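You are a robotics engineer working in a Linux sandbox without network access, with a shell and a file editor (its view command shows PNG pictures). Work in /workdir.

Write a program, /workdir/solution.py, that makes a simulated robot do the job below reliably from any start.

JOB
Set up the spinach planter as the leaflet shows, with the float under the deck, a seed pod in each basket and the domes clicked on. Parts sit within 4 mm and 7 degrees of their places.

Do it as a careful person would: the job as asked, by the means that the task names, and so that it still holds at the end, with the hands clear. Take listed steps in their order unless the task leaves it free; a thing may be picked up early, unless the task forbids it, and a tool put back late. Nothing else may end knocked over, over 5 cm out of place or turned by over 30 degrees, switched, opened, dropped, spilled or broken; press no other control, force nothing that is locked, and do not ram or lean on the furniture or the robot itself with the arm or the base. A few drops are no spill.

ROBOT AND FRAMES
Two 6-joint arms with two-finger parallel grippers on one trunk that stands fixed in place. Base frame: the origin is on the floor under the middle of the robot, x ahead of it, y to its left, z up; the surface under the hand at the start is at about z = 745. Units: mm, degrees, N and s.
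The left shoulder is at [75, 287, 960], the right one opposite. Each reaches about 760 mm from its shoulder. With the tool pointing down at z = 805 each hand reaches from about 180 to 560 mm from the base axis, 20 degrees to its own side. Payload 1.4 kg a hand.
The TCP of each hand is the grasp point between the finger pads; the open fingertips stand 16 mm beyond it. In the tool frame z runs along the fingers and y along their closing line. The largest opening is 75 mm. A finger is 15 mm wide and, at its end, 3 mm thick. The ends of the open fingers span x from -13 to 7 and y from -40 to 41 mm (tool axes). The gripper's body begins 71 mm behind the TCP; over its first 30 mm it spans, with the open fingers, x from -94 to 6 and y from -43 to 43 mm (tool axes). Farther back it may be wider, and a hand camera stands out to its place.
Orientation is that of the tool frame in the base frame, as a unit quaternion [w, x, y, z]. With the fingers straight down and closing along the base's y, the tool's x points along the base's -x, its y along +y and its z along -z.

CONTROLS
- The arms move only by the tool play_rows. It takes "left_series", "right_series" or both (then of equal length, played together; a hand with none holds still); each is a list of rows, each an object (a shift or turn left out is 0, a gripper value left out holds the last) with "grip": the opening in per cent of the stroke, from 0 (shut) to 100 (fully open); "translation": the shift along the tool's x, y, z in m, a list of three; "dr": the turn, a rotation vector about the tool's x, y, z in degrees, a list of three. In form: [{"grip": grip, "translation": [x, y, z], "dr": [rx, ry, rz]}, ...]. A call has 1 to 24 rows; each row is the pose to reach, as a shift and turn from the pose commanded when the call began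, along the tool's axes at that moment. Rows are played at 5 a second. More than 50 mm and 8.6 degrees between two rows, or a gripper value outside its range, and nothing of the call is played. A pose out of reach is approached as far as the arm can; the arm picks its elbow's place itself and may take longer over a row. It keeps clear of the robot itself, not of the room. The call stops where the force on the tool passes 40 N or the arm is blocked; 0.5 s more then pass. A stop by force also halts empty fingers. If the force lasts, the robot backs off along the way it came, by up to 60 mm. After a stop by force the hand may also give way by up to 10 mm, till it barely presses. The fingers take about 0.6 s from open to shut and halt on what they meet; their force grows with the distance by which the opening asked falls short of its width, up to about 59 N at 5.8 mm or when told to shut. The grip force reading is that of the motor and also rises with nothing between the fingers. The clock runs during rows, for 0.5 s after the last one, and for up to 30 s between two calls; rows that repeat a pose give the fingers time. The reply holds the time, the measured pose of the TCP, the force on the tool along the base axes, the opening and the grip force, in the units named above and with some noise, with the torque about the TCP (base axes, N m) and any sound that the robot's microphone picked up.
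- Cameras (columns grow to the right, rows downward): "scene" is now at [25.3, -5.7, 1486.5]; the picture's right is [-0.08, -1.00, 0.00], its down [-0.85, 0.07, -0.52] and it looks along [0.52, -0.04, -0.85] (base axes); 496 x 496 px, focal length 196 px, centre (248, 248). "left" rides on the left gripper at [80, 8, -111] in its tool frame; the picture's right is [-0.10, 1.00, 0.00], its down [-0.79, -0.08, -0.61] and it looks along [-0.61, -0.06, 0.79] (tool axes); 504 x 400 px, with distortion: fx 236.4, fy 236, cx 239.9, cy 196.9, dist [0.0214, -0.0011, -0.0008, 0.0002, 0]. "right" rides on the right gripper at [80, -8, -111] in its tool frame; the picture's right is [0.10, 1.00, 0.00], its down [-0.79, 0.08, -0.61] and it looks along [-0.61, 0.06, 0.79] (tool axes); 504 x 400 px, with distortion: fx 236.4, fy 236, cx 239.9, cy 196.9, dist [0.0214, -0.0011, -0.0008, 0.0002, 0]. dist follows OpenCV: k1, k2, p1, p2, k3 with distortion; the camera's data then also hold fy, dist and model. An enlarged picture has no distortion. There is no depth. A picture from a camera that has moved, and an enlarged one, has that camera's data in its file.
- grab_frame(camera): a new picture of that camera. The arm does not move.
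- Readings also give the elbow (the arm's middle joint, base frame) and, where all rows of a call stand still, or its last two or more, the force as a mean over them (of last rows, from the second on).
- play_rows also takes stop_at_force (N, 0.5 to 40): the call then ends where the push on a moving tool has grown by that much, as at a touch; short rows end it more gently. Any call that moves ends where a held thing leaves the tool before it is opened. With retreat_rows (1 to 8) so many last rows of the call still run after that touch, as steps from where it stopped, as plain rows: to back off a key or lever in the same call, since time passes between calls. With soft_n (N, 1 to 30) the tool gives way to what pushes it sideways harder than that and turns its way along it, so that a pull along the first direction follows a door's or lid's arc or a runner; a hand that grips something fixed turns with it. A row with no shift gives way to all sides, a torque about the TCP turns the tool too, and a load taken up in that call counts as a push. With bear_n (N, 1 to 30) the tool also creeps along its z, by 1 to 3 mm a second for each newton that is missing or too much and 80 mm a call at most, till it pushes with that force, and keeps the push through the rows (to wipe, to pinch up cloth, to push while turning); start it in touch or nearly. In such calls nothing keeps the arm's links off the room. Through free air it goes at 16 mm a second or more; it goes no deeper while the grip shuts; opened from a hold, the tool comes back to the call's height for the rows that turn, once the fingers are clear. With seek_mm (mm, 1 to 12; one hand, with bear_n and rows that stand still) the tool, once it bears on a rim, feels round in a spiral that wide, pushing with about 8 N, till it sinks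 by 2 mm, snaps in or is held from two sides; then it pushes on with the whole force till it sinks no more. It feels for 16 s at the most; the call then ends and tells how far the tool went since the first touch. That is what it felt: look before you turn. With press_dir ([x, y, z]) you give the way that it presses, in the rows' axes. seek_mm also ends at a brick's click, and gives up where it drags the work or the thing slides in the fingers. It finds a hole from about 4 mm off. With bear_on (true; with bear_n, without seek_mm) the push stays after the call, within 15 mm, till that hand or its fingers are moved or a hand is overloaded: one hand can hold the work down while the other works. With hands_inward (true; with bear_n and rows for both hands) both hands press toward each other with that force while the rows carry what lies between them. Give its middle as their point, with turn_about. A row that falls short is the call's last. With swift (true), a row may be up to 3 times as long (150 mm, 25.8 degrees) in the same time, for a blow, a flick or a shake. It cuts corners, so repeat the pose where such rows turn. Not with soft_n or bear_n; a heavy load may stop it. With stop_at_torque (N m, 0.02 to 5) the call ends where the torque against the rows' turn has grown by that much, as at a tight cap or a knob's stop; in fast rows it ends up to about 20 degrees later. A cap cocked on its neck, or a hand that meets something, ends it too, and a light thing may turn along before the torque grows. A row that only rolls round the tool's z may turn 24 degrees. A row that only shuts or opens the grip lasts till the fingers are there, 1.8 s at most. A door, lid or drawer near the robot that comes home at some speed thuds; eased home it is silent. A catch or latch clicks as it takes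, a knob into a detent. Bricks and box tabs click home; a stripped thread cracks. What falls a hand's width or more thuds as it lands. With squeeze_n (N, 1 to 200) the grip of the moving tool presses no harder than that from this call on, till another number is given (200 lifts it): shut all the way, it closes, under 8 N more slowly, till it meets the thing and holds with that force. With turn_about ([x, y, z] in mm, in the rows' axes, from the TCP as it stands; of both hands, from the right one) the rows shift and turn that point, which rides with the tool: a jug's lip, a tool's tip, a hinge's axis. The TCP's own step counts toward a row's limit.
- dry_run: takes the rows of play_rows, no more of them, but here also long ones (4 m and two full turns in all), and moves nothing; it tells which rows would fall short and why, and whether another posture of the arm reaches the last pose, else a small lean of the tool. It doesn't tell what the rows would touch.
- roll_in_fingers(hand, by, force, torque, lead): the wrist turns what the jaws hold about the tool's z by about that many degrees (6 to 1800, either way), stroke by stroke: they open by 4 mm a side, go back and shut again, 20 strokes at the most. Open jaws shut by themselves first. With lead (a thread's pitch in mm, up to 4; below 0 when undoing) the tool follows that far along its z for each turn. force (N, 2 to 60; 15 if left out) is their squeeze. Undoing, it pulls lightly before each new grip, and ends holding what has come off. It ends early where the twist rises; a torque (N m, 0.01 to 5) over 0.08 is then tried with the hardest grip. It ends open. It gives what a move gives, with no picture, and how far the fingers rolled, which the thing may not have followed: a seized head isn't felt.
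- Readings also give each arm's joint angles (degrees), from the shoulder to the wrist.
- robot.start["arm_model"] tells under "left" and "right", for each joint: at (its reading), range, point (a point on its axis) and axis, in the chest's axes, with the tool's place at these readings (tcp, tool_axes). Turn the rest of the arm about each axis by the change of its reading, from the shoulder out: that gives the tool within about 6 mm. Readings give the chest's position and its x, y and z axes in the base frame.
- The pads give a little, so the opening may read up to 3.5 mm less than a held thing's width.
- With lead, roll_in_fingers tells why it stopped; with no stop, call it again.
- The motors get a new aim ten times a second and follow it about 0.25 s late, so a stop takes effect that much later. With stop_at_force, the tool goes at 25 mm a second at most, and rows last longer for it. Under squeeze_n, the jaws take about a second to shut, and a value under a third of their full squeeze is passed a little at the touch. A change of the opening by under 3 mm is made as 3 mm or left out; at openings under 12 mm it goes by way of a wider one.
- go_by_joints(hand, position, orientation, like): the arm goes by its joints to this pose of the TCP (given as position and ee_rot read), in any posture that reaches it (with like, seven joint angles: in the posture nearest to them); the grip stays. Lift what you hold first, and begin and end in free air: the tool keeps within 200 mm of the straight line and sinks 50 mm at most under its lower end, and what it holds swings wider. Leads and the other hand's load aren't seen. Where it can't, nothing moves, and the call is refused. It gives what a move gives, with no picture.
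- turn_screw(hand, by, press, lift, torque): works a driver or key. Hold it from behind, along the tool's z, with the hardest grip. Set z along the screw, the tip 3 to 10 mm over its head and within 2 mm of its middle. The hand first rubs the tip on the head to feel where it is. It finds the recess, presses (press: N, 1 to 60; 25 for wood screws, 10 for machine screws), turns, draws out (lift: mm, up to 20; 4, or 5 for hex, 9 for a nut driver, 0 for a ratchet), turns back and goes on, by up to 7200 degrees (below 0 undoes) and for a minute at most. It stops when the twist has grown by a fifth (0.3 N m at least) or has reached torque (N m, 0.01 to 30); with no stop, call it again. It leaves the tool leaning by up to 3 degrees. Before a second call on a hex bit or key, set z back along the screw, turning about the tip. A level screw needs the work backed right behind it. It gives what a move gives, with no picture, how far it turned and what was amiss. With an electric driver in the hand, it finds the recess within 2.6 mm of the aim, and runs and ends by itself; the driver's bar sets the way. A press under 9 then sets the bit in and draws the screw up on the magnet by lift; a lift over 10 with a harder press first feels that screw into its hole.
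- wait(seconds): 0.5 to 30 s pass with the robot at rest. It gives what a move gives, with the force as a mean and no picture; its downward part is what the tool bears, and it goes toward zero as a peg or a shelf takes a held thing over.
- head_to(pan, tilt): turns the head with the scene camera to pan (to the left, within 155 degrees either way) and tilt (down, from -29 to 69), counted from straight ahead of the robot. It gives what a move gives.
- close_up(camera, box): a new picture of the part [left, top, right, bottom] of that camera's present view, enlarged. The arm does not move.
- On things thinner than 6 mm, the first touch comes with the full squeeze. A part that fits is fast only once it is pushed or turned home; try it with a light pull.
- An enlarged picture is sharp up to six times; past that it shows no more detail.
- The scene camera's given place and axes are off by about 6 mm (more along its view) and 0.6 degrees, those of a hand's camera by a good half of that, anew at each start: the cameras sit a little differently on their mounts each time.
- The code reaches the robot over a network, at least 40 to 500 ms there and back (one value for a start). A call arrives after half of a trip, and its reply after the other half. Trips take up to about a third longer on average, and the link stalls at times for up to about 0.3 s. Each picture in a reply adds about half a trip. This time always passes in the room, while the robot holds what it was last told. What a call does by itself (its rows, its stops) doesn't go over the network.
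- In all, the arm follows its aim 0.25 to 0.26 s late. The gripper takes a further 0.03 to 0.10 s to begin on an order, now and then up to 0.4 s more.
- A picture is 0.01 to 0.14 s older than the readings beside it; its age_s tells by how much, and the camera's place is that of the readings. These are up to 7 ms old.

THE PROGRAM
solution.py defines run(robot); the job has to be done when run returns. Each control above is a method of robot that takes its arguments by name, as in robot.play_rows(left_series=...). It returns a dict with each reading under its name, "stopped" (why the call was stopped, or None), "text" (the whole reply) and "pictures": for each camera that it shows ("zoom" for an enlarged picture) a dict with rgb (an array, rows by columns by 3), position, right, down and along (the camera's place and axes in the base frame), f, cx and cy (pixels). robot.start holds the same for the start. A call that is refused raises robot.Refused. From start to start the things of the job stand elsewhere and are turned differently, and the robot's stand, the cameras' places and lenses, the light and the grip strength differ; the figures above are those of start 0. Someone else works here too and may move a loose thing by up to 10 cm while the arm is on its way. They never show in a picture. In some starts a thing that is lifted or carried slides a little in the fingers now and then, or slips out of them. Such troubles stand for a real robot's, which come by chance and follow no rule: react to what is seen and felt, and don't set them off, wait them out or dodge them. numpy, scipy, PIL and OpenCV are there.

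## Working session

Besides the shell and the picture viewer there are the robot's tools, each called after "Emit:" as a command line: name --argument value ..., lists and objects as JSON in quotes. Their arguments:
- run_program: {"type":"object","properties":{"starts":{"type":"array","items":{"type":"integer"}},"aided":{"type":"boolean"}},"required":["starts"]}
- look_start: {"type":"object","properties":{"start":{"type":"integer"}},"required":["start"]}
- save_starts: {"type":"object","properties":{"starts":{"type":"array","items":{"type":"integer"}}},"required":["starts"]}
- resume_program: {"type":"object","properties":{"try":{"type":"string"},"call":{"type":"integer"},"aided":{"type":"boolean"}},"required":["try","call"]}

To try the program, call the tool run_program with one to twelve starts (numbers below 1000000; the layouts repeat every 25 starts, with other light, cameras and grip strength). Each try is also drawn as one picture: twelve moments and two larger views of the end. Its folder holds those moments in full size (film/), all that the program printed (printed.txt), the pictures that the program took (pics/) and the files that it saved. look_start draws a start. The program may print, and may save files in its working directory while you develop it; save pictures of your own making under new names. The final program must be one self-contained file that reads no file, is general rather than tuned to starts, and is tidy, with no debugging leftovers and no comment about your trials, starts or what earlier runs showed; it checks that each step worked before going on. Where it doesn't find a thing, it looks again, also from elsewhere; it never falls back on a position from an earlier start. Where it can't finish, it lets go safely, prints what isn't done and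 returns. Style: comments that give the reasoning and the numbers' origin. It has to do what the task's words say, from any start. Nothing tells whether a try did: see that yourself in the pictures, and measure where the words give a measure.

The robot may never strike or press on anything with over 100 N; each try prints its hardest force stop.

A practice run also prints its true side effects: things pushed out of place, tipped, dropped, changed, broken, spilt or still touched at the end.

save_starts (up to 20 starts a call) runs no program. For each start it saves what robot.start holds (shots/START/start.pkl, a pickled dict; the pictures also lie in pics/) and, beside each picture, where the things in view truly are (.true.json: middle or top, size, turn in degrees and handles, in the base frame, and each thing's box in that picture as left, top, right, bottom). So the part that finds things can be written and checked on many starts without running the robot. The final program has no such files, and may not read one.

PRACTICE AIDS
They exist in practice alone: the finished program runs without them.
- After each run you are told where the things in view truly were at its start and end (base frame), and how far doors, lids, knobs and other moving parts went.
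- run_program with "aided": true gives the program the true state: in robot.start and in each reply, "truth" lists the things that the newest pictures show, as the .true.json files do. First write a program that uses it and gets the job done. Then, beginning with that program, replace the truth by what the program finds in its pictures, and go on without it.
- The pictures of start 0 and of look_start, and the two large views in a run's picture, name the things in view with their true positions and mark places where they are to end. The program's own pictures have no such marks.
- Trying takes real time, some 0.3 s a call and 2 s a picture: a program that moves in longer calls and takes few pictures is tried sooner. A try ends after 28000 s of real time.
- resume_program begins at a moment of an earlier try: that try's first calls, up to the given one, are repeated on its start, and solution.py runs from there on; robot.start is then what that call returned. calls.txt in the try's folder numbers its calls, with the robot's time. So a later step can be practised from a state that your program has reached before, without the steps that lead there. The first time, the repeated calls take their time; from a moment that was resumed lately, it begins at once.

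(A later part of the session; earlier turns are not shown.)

```bash
cd /workdir && cat src/40_arm.py
```

```text
# ---------------------------------------------------------------------------
# One arm: where its hand truly is, and how to bring it somewhere
# ---------------------------------------------------------------------------
FRICTION = vec(0.30, 0.65, 0.50, 0.38, 0.45, 0.42)  # degrees by which each joint stops short of its aim
BACKLASH = 0.15  # degrees by which the arm trails the base motor; gravity takes up the other joints' play
LEAD = FRICTION + vec(BACKLASH, 0, 0, 0, 0, 0)
STIFFNESS = np.radians(vec(80, 80, 80, 10, 10, 10))  # N m per degree between aim and angle, from force readings
# Rough link masses (frame, centre, kg); they only give the shape of the sag, whose size is fitted.
MASSES = ((1, (0, 0, 132), 1.47), (2, (-50, 0, 125), 1.0), (3, (0, 0, 40), 0.47), (4, (0, 0, 20), 0.4),
          (5, (5, 0, 70), 0.7))
# The errors that are fitted at each start, as (usual value, spread): six joint offsets, the base's
# shift and tilt, the camera's shift and tilt on its mount, and the give of joints 2 to 5 per N m.
ERRORS = np.array([(0, 0.8), (0.6, 0.6), (0, 0.6), (0, 3), (0, 2), (0, 3),
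                   (0, 15), (0, 12), (3, 5), (0, 0.3), (-0.7, 0.3), (0, 0.6),
                   (0, 4), (0, 4), (0, 4), (0, 0.35), (0, 0.35), (0, 0.35),
                   (0.03, 0.015), (0.005, 0.015), (0.3, 0.15), (0.5, 0.3)])
UNMODELLED = np.diag(vec(0.4, 0.4, 0.4, 0.05, 0.05, 0.05) ** 2)  # what that model leaves, mm and degrees
# The links as rows of balls: (frame, from, to, radius).
LINKS = ((1, (0, 0, 150), (0, 0, 264), 50), (2, (-60, 0, 30), (-60, 0, 245), 42),
         (3, (0, 0, 37), (0, 0, 74), 40), (3, (-72, 0, 72), (-35, 0, 72), 37))


class Trouble(Exception):
    """A step did not work; the message says what was seen or felt."""


class BadGrip(Trouble):
    """A part cannot be seated as it sits in the fingers."""


class Caught(Trouble):
    """A part did not go down into its seat."""


def jacobian(hand, q):
    """Tool shift (mm) and turn (rad) per radian of each joint, and gravity's torque on each (N m)."""
    frames = links(hand, q)
    axes = np.array([f[:3, k] for f, k in zip(frames, (2, 1, 1, 1, 0, 2))])
    origins = np.array([f[:3, 3] for f in frames[:6]])
    torque = np.zeros(6)
    for k, centre, mass in MASSES:
        arm = apply(frames[k], centre) - origins[:k + 1]
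        torque[:k + 1] += 9.81e-3 * mass * (axes[:k + 1, 1] * arm[:, 0] - axes[:k + 1, 0] * arm[:, 1])
    return np.vstack([np.cross(axes, frames[6][:3, 3] - origins).T, axes.T]), torque


def take(robot, camera, whole, points, margin):
    """A camera's whole picture, or an enlarged one of the part that shows these points."""
    if points is None:
        return View(robot.grab_frame(camera=camera)["pictures"][camera])
    pixels = np.clip(whole.project(points), 0, whole.size)
    low, high = pixels.min(0) - margin, pixels.max(0) + margin
    size = whole.size * np.clip(((high - low) / whole.size).max(), 1 / 6, 0.98)  # sharp up to six times
    low = np.clip((low + high - size) / 2, 0, whole.size - size)
    reply = robot.close_up(camera=camera, box=[int(v) for v in np.r_[low, low + size]])
    return View(reply["pictures"]["zoom"])


class Arm:
    def __init__(self, robot, hand):
        self.robot, self.hand = robot, hand
        self.whole = View(robot.start["pictures"][hand])
        self.mount = inv(tool_of(robot.start, hand)) @ self.whole.given
        self.forget()
        self.held, self.held_doubt = None, None             # a Thing and its covariance, in the tool frame
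        self.held_width = 0.0                               # the opening at which it was gripped
        self.clicks = 0                                     # how many were heard while this arm moved
        self.q = inverse(hand, tool_of(robot.start, hand))  # the motors' angles, as read
        self.aim, self.aim_known = self.q.copy(), True      # and as last commanded
        self.load = np.zeros(6)                             # the share of the aim that bears a force
        self.base_angle = self.q[0]                         # the arm's side of the base joint's play
        self.read(robot.start)

    # -- the true pose ------------------------------------------------------
    def forget(self):
        self.errors, self.covariance, self.sightings = ERRORS[:, 0].copy(), np.diag(ERRORS[:, 1] ** 2), []
        self.local = np.eye(4)  # a further correction, which holds near one posture only

    def footing(self, errors):
        base = pose(BASE[self.hand])
        return self.local @ nudged(base, errors[6:12]) @ inv(base)

    @staticmethod
    def sag(errors, torque):
        return np.r_[0, errors[18:22], 0] * torque + vec(0, 0, 0, 0.09, 0.09, 0) * np.tanh(torque / 0.05)

    def model(self, q, errors=None, torque=None):
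        e = self.errors if errors is None else errors
        torque = jacobian(self.hand, q)[1] if torque is None else torque
        return self.footing(e) @ forward(self.hand, q + e[:6] + self.sag(e, torque))

    def camera(self, q, errors=None, torque=None):
        e = self.errors if errors is None else errors
        return self.model(q, e, torque) @ nudged(self.mount, e[12:18])

    @property
    def angles(self):
        return np.r_[self.base_angle, self.q[1:]]

    @property
    def tool(self):
        return self.model(self.angles)

    def roughly(self, T):
        """The joint angles for one tool pose or many, but for the sag of about half a degree."""
        return inverse(self.hand, inv(self.footing(self.errors)) @ T) - self.errors[:6]

    @property
    def limits(self):
        """The joints' ranges hold for the motors' angles and for the true ones."""
        return LOWEST - np.minimum(self.errors[:6], 0), HIGHEST - np.maximum(self.errors[:6], 0)

    def slack(self, q):
        """How many degrees the nearest joint is from the end of its range."""
        low, high = self.limits
        return np.nan_to_num(np.minimum(q - low, high - q).min(-1), nan=-99.0)

    def strain(self, q):
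        """A cost for postures near the end of a joint's range or with a nearly straight elbow."""
        free = self.slack(q)
        return np.where(free < 2, np.inf, np.maximum(10 - free, 0) / 5 + np.maximum(40 - np.nan_to_num(q[..., 2]), 0) / 20)

    def solve(self, T):
        """The joint angles that truly bring the tool to T."""
        q = self.roughly(T)
        if self.slack(q) < 0:
            raise Trouble(f"the {self.hand} hand cannot reach {T[:3, 3].round()}")
        return q - self.sag(self.errors, jacobian(self.hand, q)[1])

    def read(self, reply):
        self.reply, self.opening = reply, reply[self.hand + "_gripper_width"]
        self.clicks += any(word in str(reply.get("heard")) for word in ("snap", "click"))
        self.moved_to(tool_of(reply, self.hand))

    def moved_to(self, T):
        q = inverse(self.hand, T)
        self.q = self.q if np.isnan(q).any() else q
        self.base_angle = float(np.clip(self.base_angle, self.q[0] - BACKLASH, self.q[0] + BACKLASH))

    def frames(self, q):
        return self.footing(self.errors) @ np.array(links(self.hand, q + self.errors[:6]))

    def link_balls(self, q):
        frames = self.frames(q)
        return np.vstack([balls_at(frames[k], np.linspace((*a, r), (*b, r), 5)) for k, a, b, r in LINKS])

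    def balls(self, q, opening, loaded=True):
        """The room that the arm, its hand and what it holds take up at these joint angles."""
        tool = self.frames(q)[6]
        held = [balls_at(tool @ self.held.pose, self.held.shape.balls)] if loaded and self.held else []
        return np.vstack([self.link_balls(q), balls_at(tool, hand_balls(round(opening)))] + held)

    def solids(self):
        """The arm and its hand as solids."""
        frames, hand = self.frames(self.angles), hand_solids(self.opening) + HAND_BACK
        solids = [box((a[0] - r, b[0] + r), (-r, r), (a[2] - r, b[2] + r)).at(frames[k]) for k, a, b, r in LINKS]
        return solids + [solid.at(self.tool) for solid in hand]

    def burden(self):
        return placed(self.held.shape, self.tool @ self.held.pose) if self.held else []

    # -- the hand camera and the calibration --------------------------------
    def look(self, points=None, margin=25):
        """A picture from the hand camera; enlarged round the given base-frame points, if any."""
        self.whole.pose = self.camera(self.angles)
        view = take(self.robot, self.hand, self.whole, points, margin)
        self.moved_to(view.given @ inv(self.mount))
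        view.pose, view.angles = self.camera(self.angles), self.angles
        view.fingers = [s.at(self.tool) for s in hand_solids(self.opening)]
        return view

    def learn(self, view, fit, truth):
        """Refit the arm's errors, given that a thing that stands at `truth` appeared at fit.pose."""
        weight = fit.seen @ np.linalg.inv(np.eye(6) + UNMODELLED @ fit.seen)
        self.sightings.append((view.angles, view.pose, fit.pose, truth, weight))
        for _ in range(2):
            H = np.diag(ERRORS[:, 1] ** -2.0)
            g = H @ (ERRORS[:, 0] - self.errors)
            for q, assumed, seen, true, weight in self.sightings:
                J, expected = self.sensitivity(q, assumed, true)
                miss = gap(expected, seen)
                weight = weight / (1 + miss @ weight @ miss / 400 * (len(self.sightings) > 4))
                H, g = H + J.T @ weight @ J, g + J.T @ weight @ miss
            self.covariance = np.linalg.inv(H)
            self.errors = self.errors + self.covariance @ g

    def sensitivity(self, q, assumed, true):
        """How a thing's apparent pose changes with each error, and that apparent pose."""
        torque = jacobian(self.hand, q)[1]
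        appears = [assumed @ inv(self.camera(q, self.errors + d, torque)) @ true
                   for d in np.vstack([np.zeros(len(ERRORS)), 0.01 * np.eye(len(ERRORS))])]
        return np.column_stack([gap(appears[0], T) for T in appears[1:]]) / 0.01, appears[0]

    def doubt(self, q, T):
        """The covariance of the apparent pose of a thing at T, seen from joint angles q."""
        J = self.sensitivity(q, self.camera(q), T)[0]
        return J @ self.covariance @ J.T + UNMODELLED

    # -- moving -------------------------------------------------------------
    def play(self, aims, grip=None):
        """Play joint aims as rows, five a second; a step that is too long for one row gets several."""
        rows = [self.aim]
        for q in aims:
            step = gap(forward(self.hand, rows[-1]), forward(self.hand, q))
            rows += list(np.linspace(rows[-1], q, 2 + int(max(norm(step[:3]) / 47, norm(step[3:]) / 8)))[1:])
        for first in range(1, len(rows), 24):
            start, series, motor = inv(forward(self.hand, self.aim)), [], self.q[0]
            for self.aim in rows[first:first + 24]:
                D = start @ forward(self.hand, self.aim)
                series.append({"translation": (D[:3, 3] / 1000).tolist(), "dr": rotvec(D).tolist()})
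                if grip is not None:
                    series[-1]["grip"] = float(np.clip(grip / 0.75, 0, 100))
                motor = np.clip(motor, self.aim[0] - FRICTION[0], self.aim[0] + FRICTION[0])
                self.base_angle = np.clip(self.base_angle, motor - BACKLASH, motor + BACKLASH)
            self.send(series)

    def send(self, series, **options):
        try:
            self.read(self.robot.play_rows(**{self.hand + "_series": series}, **options))
            stopped = self.reply["stopped"]
        except self.robot.Refused as refusal:
            stopped = str(refusal)
        if self.held and self.opening < self.held_width / 2 or "left the tool" in str(stopped):
            self.held, stopped = None, "the part slipped out of the fingers"
        if stopped:
            self.aim, self.aim_known, self.load = self.q.copy(), False, np.zeros(6)
            raise Trouble(f"{self.hand} arm: {stopped}")

    def take_aim(self):
        """Rows count from the commanded pose, which a stop leaves unknown; an absolute move sets it anew."""
        T = forward(self.hand, self.q)
        x, y, z, w = Rotation.from_matrix(T[:3, :3]).as_quat().tolist()
        self.aim, self.aim_known, self.load = self.q.copy(), True, np.zeros(6)
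        try:
            self.read(self.robot.go_by_joints(hand=self.hand, position=T[:3, 3].tolist(), orientation=[w, x, y, z],
                                              like=self.reply[self.hand + "_joint angles"]))
        except self.robot.Refused:
            self.aim_known = False

    def leverage(self, q, point):
        """The shift (mm) and turn (degrees) of a point in the tool frame, per degree of each joint."""
        J = jacobian(self.hand, q)[0]
        return np.vstack([np.radians(J[:3] + np.cross(J[3:].T, forward(self.hand, q)[:3, :3] @ point).T), J[3:]])

    def bearing(self, q, push):
        """What the soft joints' aim needs on top, to carry the load or to push down with the fingertips."""
        point, weight = (self.held.middle, 9.81 * self.held.shape.mass) if self.held else (TIP, 0)
        return np.degrees(self.leverage(q, point)[2]) / 1000 * (weight - push) / STIFFNESS

    def follow(self, path, grip=None, push=0.0, rest=1, extra=0.0):
        """Bring the joints along a path, each aimed ahead of its motion by what friction costs it."""
        aims, at, way = [], self.angles, np.clip((self.aim - self.load - self.angles) / LEAD, -1, 1)
        for q, force in zip(path, np.broadcast_to(push, len(path))):
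            moving = abs(q - at) > 0.1
            way, at = np.where(moving, np.sign(q - at), way), np.where(moving, q, at)
            self.load = self.bearing(q, force)
            aims.append(at + way * (LEAD + extra * moving) + self.load)
        self.play(aims + aims[-1:] * rest, grip)

    def paced(self, corners, speed):
        """Rows along straight lines in joint space, easing in and out; speed in mm a row."""
        corners = np.array(corners)
        fine = np.vstack([np.linspace(a, b, 2 + int(abs(b - a).max() / 8)) for a, b in zip(corners, corners[1:])])
        tools = np.array([forward(self.hand, q)[:3, 3] for q in fine])
        # A row may turn by 8.6 degrees and shift by 50 mm, so a degree counts as 6 mm.
        steps = np.maximum(np.linalg.norm(np.diff(tools, axis=0), axis=1), 6 * abs(np.diff(fine, axis=0)).max(1))
        length = np.r_[0, np.cumsum(steps)]
        n = int(length[-1] / speed) + 2
        rate = np.minimum(1.0, np.minimum(np.arange(n) + 1, n - np.arange(n)) / 2)
        at = np.cumsum(rate) / rate.sum() * length[-1]
        return list(np.column_stack([np.interp(at, length, fine[:, j]) for j in range(6)]))

    def straight(self, A, B, speed):
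        """The joint path that takes the tool straight from A to B, slowing down at the end."""
        step = gap(A, B)
        n = int(max(norm(step[:3]), 3 * norm(step[3:])) / speed) + 1
        return [self.solve(nudged(A, step * s)) for s in np.r_[np.arange(1, n), n - 0.4, n] / n]

    def glide(self, *poses, speed=12.0, **options):
        poses = (self.tool,) + poses
        self.follow(sum((self.straight(A, B, speed) for A, B in zip(poses, poses[1:])), []), **options)

    def back_off(self, mm):
        """Draw the hand back along its fingers, by so much or as far as the joints allow."""
        goals = [backed(self.tool, part) for part in np.linspace(mm, 0, 8)]
        self.glide(max(goals, key=lambda T: self.slack(self.roughly(T)) > 1))

    def settle(self, T, point, tolerance, tries=6):
        """Nudge joints till a point of the tool frame is where T has it, within six tolerances.

        A joint sticks till it jumps by a quarter of a degree, and lands to 0.17 degrees. So as few
        as will do are moved, and one that has stuck is aimed farther ahead the next time.
        """
        extra = np.zeros(6)
        for _ in range(tries):
            miss = gap(self.tool @ pose(point), T @ pose(point)) / tolerance
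            if norm(miss) < 1:
                return
            J, options, before = self.leverage(self.q, point) / tolerance[:, None], [], self.angles
            for joints in (list(c) for n in range(1, 7) for c in combinations(range(6), n)):
                step = np.zeros(6)
                step[joints] = np.linalg.solve(J[:, joints].T @ J[:, joints] + 0.05 * np.eye(len(joints)), J[:, joints].T @ miss)
                step = np.sign(step) * np.maximum(abs(step), 0.25)
                options.append((norm(miss - J @ step) ** 2 + (0.17 * norm(J[:, joints])) ** 2, step))
            step = min(options, key=lambda option: option[0])[1]
            self.follow([before + step], rest=0, extra=extra)
            extra = np.where((step != 0) & (abs(self.angles - before) < 0.08), extra + 0.15, 0.0)
            note("settle", miss * tolerance, step, self.angles - before)  # dev

    def grip(self, *openings, **options):
        """Move the fingers. The aims first go back to where the joints are, or these would creep meanwhile."""
        self.load = self.bearing(self.q, 0)
        self.play([self.q + self.load])
        for _ in range(3):
            self.send([{"grip": float(np.clip(opening / 0.75, 0, 100))} for opening in openings], **options)
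            openings, force = openings[-1:], self.reply[self.hand + "_gripper_force"]
            note("fingers", openings, self.opening, force)  # dev
            if abs(self.opening - openings[0]) < 2 or force > 0.5 * min(options.get("squeeze_n", 40), 40):
                return
```

```bash
cd /workdir && cat src/50_scene.py
```

```text
# ---------------------------------------------------------------------------
# Finding things in pictures
# ---------------------------------------------------------------------------
WORK_LOW, WORK_HIGH = vec(130, -760), vec(800, 760)  # the part of the bench that the hands can reach


def corners(low, high):
    return box(*zip(low, high)).points


def level(T, z):
    return pose((T[0, 3], T[1, 3], z), turn(Z * heading(T[:3, 0])))


def disc(diameter):
    return cv2.getStructuringElement(cv2.MORPH_ELLIPSE, (2 * int(diameter / 2) + 1,) * 2)


def top_view(view, T, low, high, mm):
    """The picture as if seen square on to the x-y plane of T; rows run along x, columns along y."""
    x, y = np.meshgrid(np.arange(low[0], high[0], mm), np.arange(low[1], high[1], mm), indexing="ij")
    return view.colours(view.project(apply(T, np.stack([x, y, 0 * x], -1))))


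def find_long_part(view, shape, height, feet, yaws):
    """The best fit of a long, level part anywhere on the bench, by the edges of its face at `height`.

    feet lists the levels on which it may stand. The search compares the directions of edges, as
    their strength changes with the light.
    """
    mm, found = 2.0, []
    rows = shape.outline(vec(0, 0, 2000))
    rows = rows[abs(rows[:, 2] - height) < 6]
    shown = copy(view)
    shown.smooth = np.pad(1 - np.float32(view.silhouette(view.blockers))[1:-1, 1:-1], 1)[..., None].repeat(3, -1)
    for foot in feet:
        image, known = (top_view(v, pose((foot + height) * Z), WORK_LOW, WORK_HIGH, mm) for v in (view, shown))
        layers = []
        for tone in np.unique(rows[:, 9:12], axis=0):
            slope = np.dstack(np.gradient(cv2.GaussianBlur(logs(image) @ tone, (0, 0), 1.2)))
            layers.append((rows[(rows[:, 9:12] == tone).all(1)],
                           np.float32(known[..., :1] * slope / np.hypot(np.linalg.norm(slope, axis=-1, keepdims=True), 0.05))))
        for yaw in yaws:
            R, score = turn(Z * yaw), 0
            half = (abs(rows[:, :3] @ R.T).max(0)[:2] / mm).astype(int) + 2
            for some, layer in layers:
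                mask = np.zeros((*2 * half + 1, 2), np.float32)
                np.add.at(mask, tuple((np.round(some[:, :3] @ R[:2].T / mm).astype(int) + half).T), -some[:, 6:9] @ R[:2].T)
                score = score + cv2.matchTemplate(layer, mask, cv2.TM_CCORR)
            best = np.unravel_index(score.argmax(), score.shape)
            found.append((score.max(), pose(np.r_[WORK_LOW + (best + half) * mm, foot], R)))
    found.sort(key=lambda f: -f[0])
    note("long", [(round(s / len(rows), 2), T[:2, 3].round(), round(heading(T[:3, 0]))) for s, T in found[:4]])  # dev
    fits = [Fit(view, shape, T, spread((20, 20, 8), (tilt, tilt, 4)), reaches=(8, 6, 4, 2.5, 2))
            for _, T in found[:4] for tilt in (0.6, 8)]
    return max(fits, key=lambda f: f.count * (1 + f.weakest))


def find_holder(view, spots, holes):
    """The best fit of the holder, with posts in these holes, within 100 mm along x and 50 along y of some poses."""
    kit, found = Group([(HOLDER, np.eye(4))] + [(POST, T) for T in holes]), []
    shifts = np.array([(x, y, 0) for x in range(-102, 103, 3) for y in range(-51, 52, 3)], float)
    for T in spots:
        score = scan(view, kit, T, shifts)
        found.append(Fit(view, kit, shifted(T, shifts[score.argmax()]), spread((5, 5, 1), (0.3, 0.3, 3))))
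    return max(found, key=lambda f: f.count)


class Board:
    """The board under the tank, whose edges show as thin dark lines, and the bench round it.

    It is sought square to a guessed pose; `plainness` tells how well its side edges show so.
    """

    def __init__(self, views, guess):
        low, high, across, along = vec(-290, -520), vec(160, 520), 0, 0
        for view in views:
            grey = logs(top_view(view, guess, low, high, 1.0)).mean(-1)
            dark = cv2.GaussianBlur(grey, (0, 0), 3.0) - grey
            across = np.maximum(across, np.median(dark[150:430], 0))
            along = np.maximum(along, np.percentile(np.diff(grey[:, 160:880], axis=0), 25, axis=1))
        width = int(2 * BOARD_HALF[1])
        both = across[:-width] + across[width:]
        # The front edge is the last step up from the shaded front face before the tank's own.
        x, y = low + BOARD_HALF + (100 + along[100:150].argmax(), both.argmax())
        self.pose, self.plainness = guess @ pose((x, y, 0)), both.max()
        self.solids = [box((0, 2000), (-2000, 2000), (0, BENCH_Z)),
                       box(*zip(-BOARD_HALF, BOARD_HALF), (-20, 0)).at(self.pose)]

    def inside(self, points):
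        """How far points lie within the board's outline."""
        return (BOARD_HALF - abs(apply(inv(self.pose), points)[..., :2])).min(-1)

    def rests(self, shape, R, view, pixel):
        """The poses of a part with axes R and its middle at a pixel: on the board, on the bench, or
        tipped over the edge between. The edge is known to about 4 mm. Each comes with its tilt's doubt."""
        high, low = (standing(shape, R, view, pixel, z) for z in (BOARD_Z, BENCH_Z))
        skin = apply(low, shape.skin)
        foot, middle = skin[skin[:, 2] < BENCH_Z + 4], apply(standing(shape, R, view, pixel, BENCH_Z + 5), shape.middle)
        poses = [(high, 1.0)] * bool(self.inside(apply(high, shape.middle)) > -4)
        poses += [(low, 1.0)] * bool(self.inside(skin[skin[:, 2] < BOARD_Z]).max() < 4)
        local = apply(inv(self.pose), middle)[:2]
        k = (BOARD_HALF - abs(local)).argmin()
        outward = self.pose[:3, k] * np.sign(local[k])
        span = np.ptp(foot @ outward)
        if span > 30 and -span / 2 - 4 < self.inside(middle) < 4:
            tip = turn(np.cross(Z, outward) * np.degrees(np.arcsin((BOARD_Z - BENCH_Z) / (0.88 * span))))
            poses.append((standing(shape, tip @ R, view, pixel, BENCH_Z), 4.0))
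        return poses or [(low, 3.0)]


def standing(shape, R, view, pixel, ground):
    """The pose of a round part with axes R that touches the ground and has its middle at a pixel."""
    height = -((shape.skin - shape.middle) @ R[2]).min()
    return pose(view.on_plane(pixel, ground + height) - R @ shape.middle, R)


def find_rim(view, T):
    """A dome looks much the same either way up, but for its bright rim when that faces the eye.

    Returns T moved to where such a ring shows, and how plainly it does (-1 to 1; 0 if it faces away).
    """
    if angle(view.eye - T[:3, 3], -T[:3, 2]) > 68:
        return T, 0.0
    shifts = np.array(list(product(np.arange(-8, 8.1, 0.7), np.arange(-8, 8.1, 0.7), [0])))
    inside, on, outside = (logs(view.colours(view.project(apply(T, circle((0, 0, 0), r, ANY)[:, :3]) + shifts[:, None]))) @ RIM
                           for r in (18.8, 21.2, 23.6))
    ridge = np.tanh((on - np.maximum(inside, outside)) / 0.05).mean(1)
    return shifted(T, shifts[ridge.argmax()] * (ridge.max() > 0.2)), float(ridge.max())


def by_its_rim(view, T):
    """A dome's pose refitted to its rim, if that shows; it may be tipped any way over something."""
    def merit(fit):  # a ring is the same either way up, but the dome has to touch the ground
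        return fit.count - fit.surprise / 2 - max(abs(lowest(fit.pose) - (BENCH_Z + BOARD_Z) / 2) - 9, 0)

    def lowest(T):
        return apply(T, DOME.skin)[:, 2].min()

    axes = [turn(Z * yaw) @ turn(Y * tilt) for tilt in (10, 20, 30, 150, 165) for yaw in range(0, 360, 45)]
    starts = [T] + [standing(DOME, R, view, view.project(apply(T, DOME.middle)), lowest(T)) for R in axes]
    fit = max((Fit(view, Rim(), start, spread(5, 8), reaches=(12, 8, 5, 3, 2, 2)) for start in starts), key=merit)
    note("rim", round(fit.support, 2), fit.count, round(fit.surprise, 1), round(merit(fit) / max(fit.samples, 1), 2), gap(T, fit.pose), off_truth(DOME, fit.pose))  # dev
    if fit.support < 0.66 or merit(fit) < 25:
        return T
    # The ring's size says less about its distance than the ground does.
    ray = unit(fit.pose[:3, 3] - view.eye)
    return shifted(fit.pose, ray * np.clip((lowest(T) - lowest(fit.pose)) / ray[2], -4, 4) / 2)


def by_its_cap(view, thing):
    """A standing post refitted to its top, in a list that is empty if that does not show."""
    if thing.shape is not POST:
        return []
    start = slide(view, Cap(), thing.pose, 8 * view.scale(apply(thing.pose, POST.height * Z)), 1.0)[0]
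    fit = Fit(view, Cap(), thing.pose, spread((3, 3, 1), 0.4), start, (4, 3, 2, 2))
    note("cap", round(fit.support, 2), fit.count, gap(thing.pose, fit.pose), off_truth(POST, fit.pose))  # dev
    return [Thing(POST, fit.pose)] * (fit.support > 0.55 and fit.count > 10)


# How each round part can come to rest: the angles of its axis from the vertical.
POSTURES = {BASKET: (0, 180, 75), POD: (0, 180, 84), DOME: (0, 180, 90), FLOAT: (0, 99), POST: (0, 90)}


class Search:
    """The loose round parts that a view shows on the wood.

    Each pixel's colour, compared with the wood round it, speaks for or against each kind of part.
    Silhouettes in every posture are matched to that; the best are then fitted to the edges.
    """

    def __init__(self, view, board, known):
        self.view, self.board = view, board
        pixels = np.stack(np.meshgrid(np.arange(view.size[0]), np.arange(view.size[1])), -1)
        self.ground = view.on_plane(pixels, BOARD_Z)
        down = view.ray(pixels)[..., 2] < -0.2
        self.mm = view.scale(view.on_plane(view.size * (0.5, 0.4), BOARD_Z + 20))  # pixels per mm
        covered = cv2.dilate(view.silhouette(known + view.fingers), disc(5 * self.mm)) > 0
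        rgb = logs(view.smooth)
        features = np.stack([rgb[..., 1], rgb[..., 0] - rgb[..., 1], rgb[..., 1] - rgb[..., 2]], -1)
        wood = down & ~covered & (features[..., 1] > 0.18) & (features[..., 2] > 0.08)
        usual = np.median(features[wood], 0) if wood.any() else vec(4.7, 0.35, 0.4)
        off = features - usual
        wood &= (abs(off[..., 1]) < 0.17) & ((off[..., 0] > -0.2) | (off[..., 2] > -0.1))
        weight = wood.astype(np.float32) + 1e-3
        blur = (int(70 * self.mm) | 1,) * 2
        local = cv2.blur(np.float32(off * wood[..., None]), blur) / cv2.blur(weight, blur)[..., None]
        bright, red, yellow = np.moveaxis(off - local, -1, 0)
        # Against the wood, in log units: pods and baskets are 0.3 to 0.9 darker and 0.25 less yellow
        # (shadows keep their yellow), domes and white are 0.25 less red, the float's rod 0.7 more.
        dark = np.minimum((-yellow - 0.09) / 0.08, (-bright - 0.12) / 0.15)
        pale = np.minimum((-red - 0.13) / 0.06, (bright + 0.35) / 0.15)
        rod, white = (red - 0.25) / 0.12, np.minimum(pale, bright / 0.1 + 0.5)
        # The evidence for each of a shape's solids; blobs in the last one start the search.
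        self.evidence = {BASKET: [dark, dark], POD: [np.minimum(dark, (red + 0.26) / 0.05)], DOME: [pale], POST: [pale],
                         FLOAT: [np.maximum(white, -0.4), rod]}
        self.evidence = {shape: np.float32(np.clip(e, -1, 1)) for shape, e in self.evidence.items()}
        self.other = ~wood & ~covered & down
        # The bench ends 60 mm before the board, and the floor beyond it is dark too.
        self.open = np.ones_like(covered)
        self.close(covered | ~down | (self.ground[..., 0] < board.pose[0, 3] - BOARD_HALF[0] - 50))

    def close(self, pixels):
        """Leave out pixels that are hidden or explained; they count a little against any part."""
        self.open &= ~pixels
        for layers in self.evidence.values():
            layers[:, pixels] = -0.2

    def all(self, shapes):
        """Every part in view as (shape, pose, quality), the plainest first."""
        found = []
        for kinds, size in (((FLOAT,), 3), ((BASKET, POD), 15), ((DOME,), 24), ((POST,), 8)):
            if set(kinds) & set(shapes):
                seeds = cv2.blur(self.evidence[kinds[0]][-1], (int(size * self.mm) | 1,) * 2)
                seeds *= ((self.ground[..., :2] > WORK_LOW) & (self.ground[..., :2] < WORK_HIGH)).all(-1)
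                for _ in range(14):
                    _, top, _, seed = cv2.minMaxLoc(seeds * self.open)
                    if top < 0.45:
                        break
                    best = self.explain(kinds, vec(*seed))
                    cv2.circle(seeds, seed, int(20 * self.mm), 0, -1)
                    if best and best[2] > 0.5:
                        found.append(best)
                        self.close(cv2.dilate(self.view.silhouette(placed(*best[:2])), disc(3 * self.mm)) > 0)
        return found

    def explain(self, shapes, seed):
        """The shape, pose and quality that best account for the blob at this pixel."""
        matches = []
        for shape in shapes:
            for tilt in POSTURES[shape]:
                yaws = range(0, 360, 12 if shape.height < 90 else 6) if tilt % 180 else (0,)
                tried = [self.match(shape, turn(Z * yaw) @ turn(Y * tilt), seed) for yaw in yaws]
                tried.sort(key=lambda m: -m[0])
                matches += tried[:1] + [m for m in tried if m[2][:, 2] @ tried[0][2][:, 2] < 0][:1]
        most = max(m[0] for m in matches)
        fits = [self.refine(shape, *rest) for gain, shape, R, pixel in matches if gain > max(0.55 * most, 0)
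                for rest in self.board.rests(shape, R, self.view, pixel)]
        return max(fits, key=lambda f: f[2], default=None)

    def match(self, shape, R, seed):
        """How much evidence a silhouette can cover near the seed, and the pixel of its middle then."""
        T = standing(shape, R, self.view, seed, (BOARD_Z + BENCH_Z) / 2)
        pixels = self.view.project(apply(T, shape.skin[::5]))
        corner = np.floor(pixels.min(0)) - 3
        size = np.minimum(np.ceil(pixels.max(0)) + 4 - corner, 400)
        masks = np.float32(self.masks(shape, T, size, corner))
        reach = int(min(0.75 * shape.height * self.view.scale(apply(T, shape.middle)), 150))
        gain = sum(cv2.matchTemplate(self.cut(evidence, corner - reach, size + 2 * reach), mask, cv2.TM_CCORR)
                   for evidence, mask in zip(self.evidence[shape], masks))
        # The silhouette has to cover the seed.
        covers = self.cut(masks.sum(0)[::-1, ::-1], corner + size - 1 - seed - reach, gain.shape[::-1], 0.0)
        _, top, _, at = cv2.minMaxLoc(np.where(covers > 0, gain, -1e9))
        return top, shape, R, seed + at - reach

    def masks(self, shape, T, *window):
        """The pixels of each of a shape's solids; the nearer one counts where they overlap."""
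        masks = [self.view.silhouette([solid], *window) for solid in placed(shape, T)]
        front = masks[-1 if (self.view.eye - T[:3, 3]) @ T[:3, 2] > 0 else 0]
        return [mask > 0 if mask is front else mask > front for mask in masks]

    def cut(self, image, corner, size, outside=-0.2):
        """A window of an image; what lies outside the picture counts a little against."""
        move = np.float32([[1, 0, -corner[0]], [0, 1, -corner[1]]])
        return cv2.warpAffine(image, move, tuple(int(v) for v in size), flags=cv2.INTER_NEAREST, borderValue=outside)

    def refine(self, shape, T, tilt):
        """Fit the edges, with the part resting on the ground; the quality is 1 for a perfect match."""
        view = self.view
        T, ridge = find_rim(view, T) if shape is DOME else (T, 0)
        pivot, tilt = pose(apply(T, shape.middle), turn(Z * heading(T[:3, 2]))), tilt + 5 * (ridge > 0.2)
        fit = Fit(view, shape, T, spread_about(pivot, T, (8, 8, 1 + tilt / 3), (tilt, tilt, 12)), reaches=(6, 4, 3, 2))
        T = fit.pose
        masks = self.masks(shape, T)
        mask = np.uint8(sum(masks))
        rim = (cv2.dilate(mask, disc(8 * self.mm)) > cv2.dilate(mask, disc(2 * self.mm))) & self.open
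        inside = (mask > 0) & self.open
        if inside.sum() < 0.5 * mask.sum() or not rim.any() or not view.within(view.project(apply(T, shape.middle)), 12 * self.mm + 4):
            return shape, T, 0.0
        layers = self.evidence[shape]
        agreement = (sum(e[m & inside].sum() for e, m in zip(layers, masks)) / inside.sum() + 1) / 2
        agreement -= (layers[:, rim].max(0) > 0).mean()
        # Most parts stand upright. A float that stands looks much like one that lies and points away.
        usual = (0.1 if shape is FLOAT else 0.04) * (T[2, 2] > 0.9) - 0.04 * (shape is DOME and abs(T[2, 2]) < 0.5)
        return shape, T, float(fit.support + agreement) / 2 + usual + 0.3 * ridge - 0.005 * min(fit.surprise, 20)

    def clutter(self):
        """Solids for what is wider than any part, such as the leaflet; they are left out of the search."""
        other = cv2.morphologyEx(np.uint8(self.other & self.open), cv2.MORPH_CLOSE, disc(7 * self.mm))
        wide = cv2.dilate(cv2.erode(other, disc(78 * self.mm)), disc(110 * self.mm)) & other
        count, labels = cv2.connectedComponents(wide)
        solids = []
        for patch in (labels == i for i in range(1, count)):
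            points = np.minimum(self.ground[patch][:, :2], WORK_HIGH + 400)
            outline = cv2.approxPolyDP(cv2.convexHull(np.float32(points)), 4, True)[:, 0]
            if patch.sum() > (60 * self.mm) ** 2 and len(outline) > 2 and np.median(self.evidence[BASKET][0][patch]) < 0:
                # A patch that stretches far away from the camera is something upright.
                top = 350 if np.ptp(points[:, 0]) > 260 else 40
                solids.append(Solid([(x, y, BENCH_Z + z) for x, y in outline for z in (0, top)]))
                self.close(patch)
        return solids


class Head:
    """The scene camera. It stays put, and the tank fixes its true pose."""

    def __init__(self, robot):
        self.robot, self.correction = robot, np.eye(4)
        robot.head_to(pan=0, tilt=58)
        robot.wait(seconds=0.5)
        self.whole = View(robot.grab_frame(camera="scene")["pictures"]["scene"])

    def look(self, points, margin=4):
        view = take(self.robot, "scene", self.whole, points, margin)
        view.pose = self.correction @ view.given
        return view

    def anchor(self, seen, truth):
        self.correction = truth @ inv(seen) @ self.correction
        self.whole.pose = self.correction @ self.whole.given
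```

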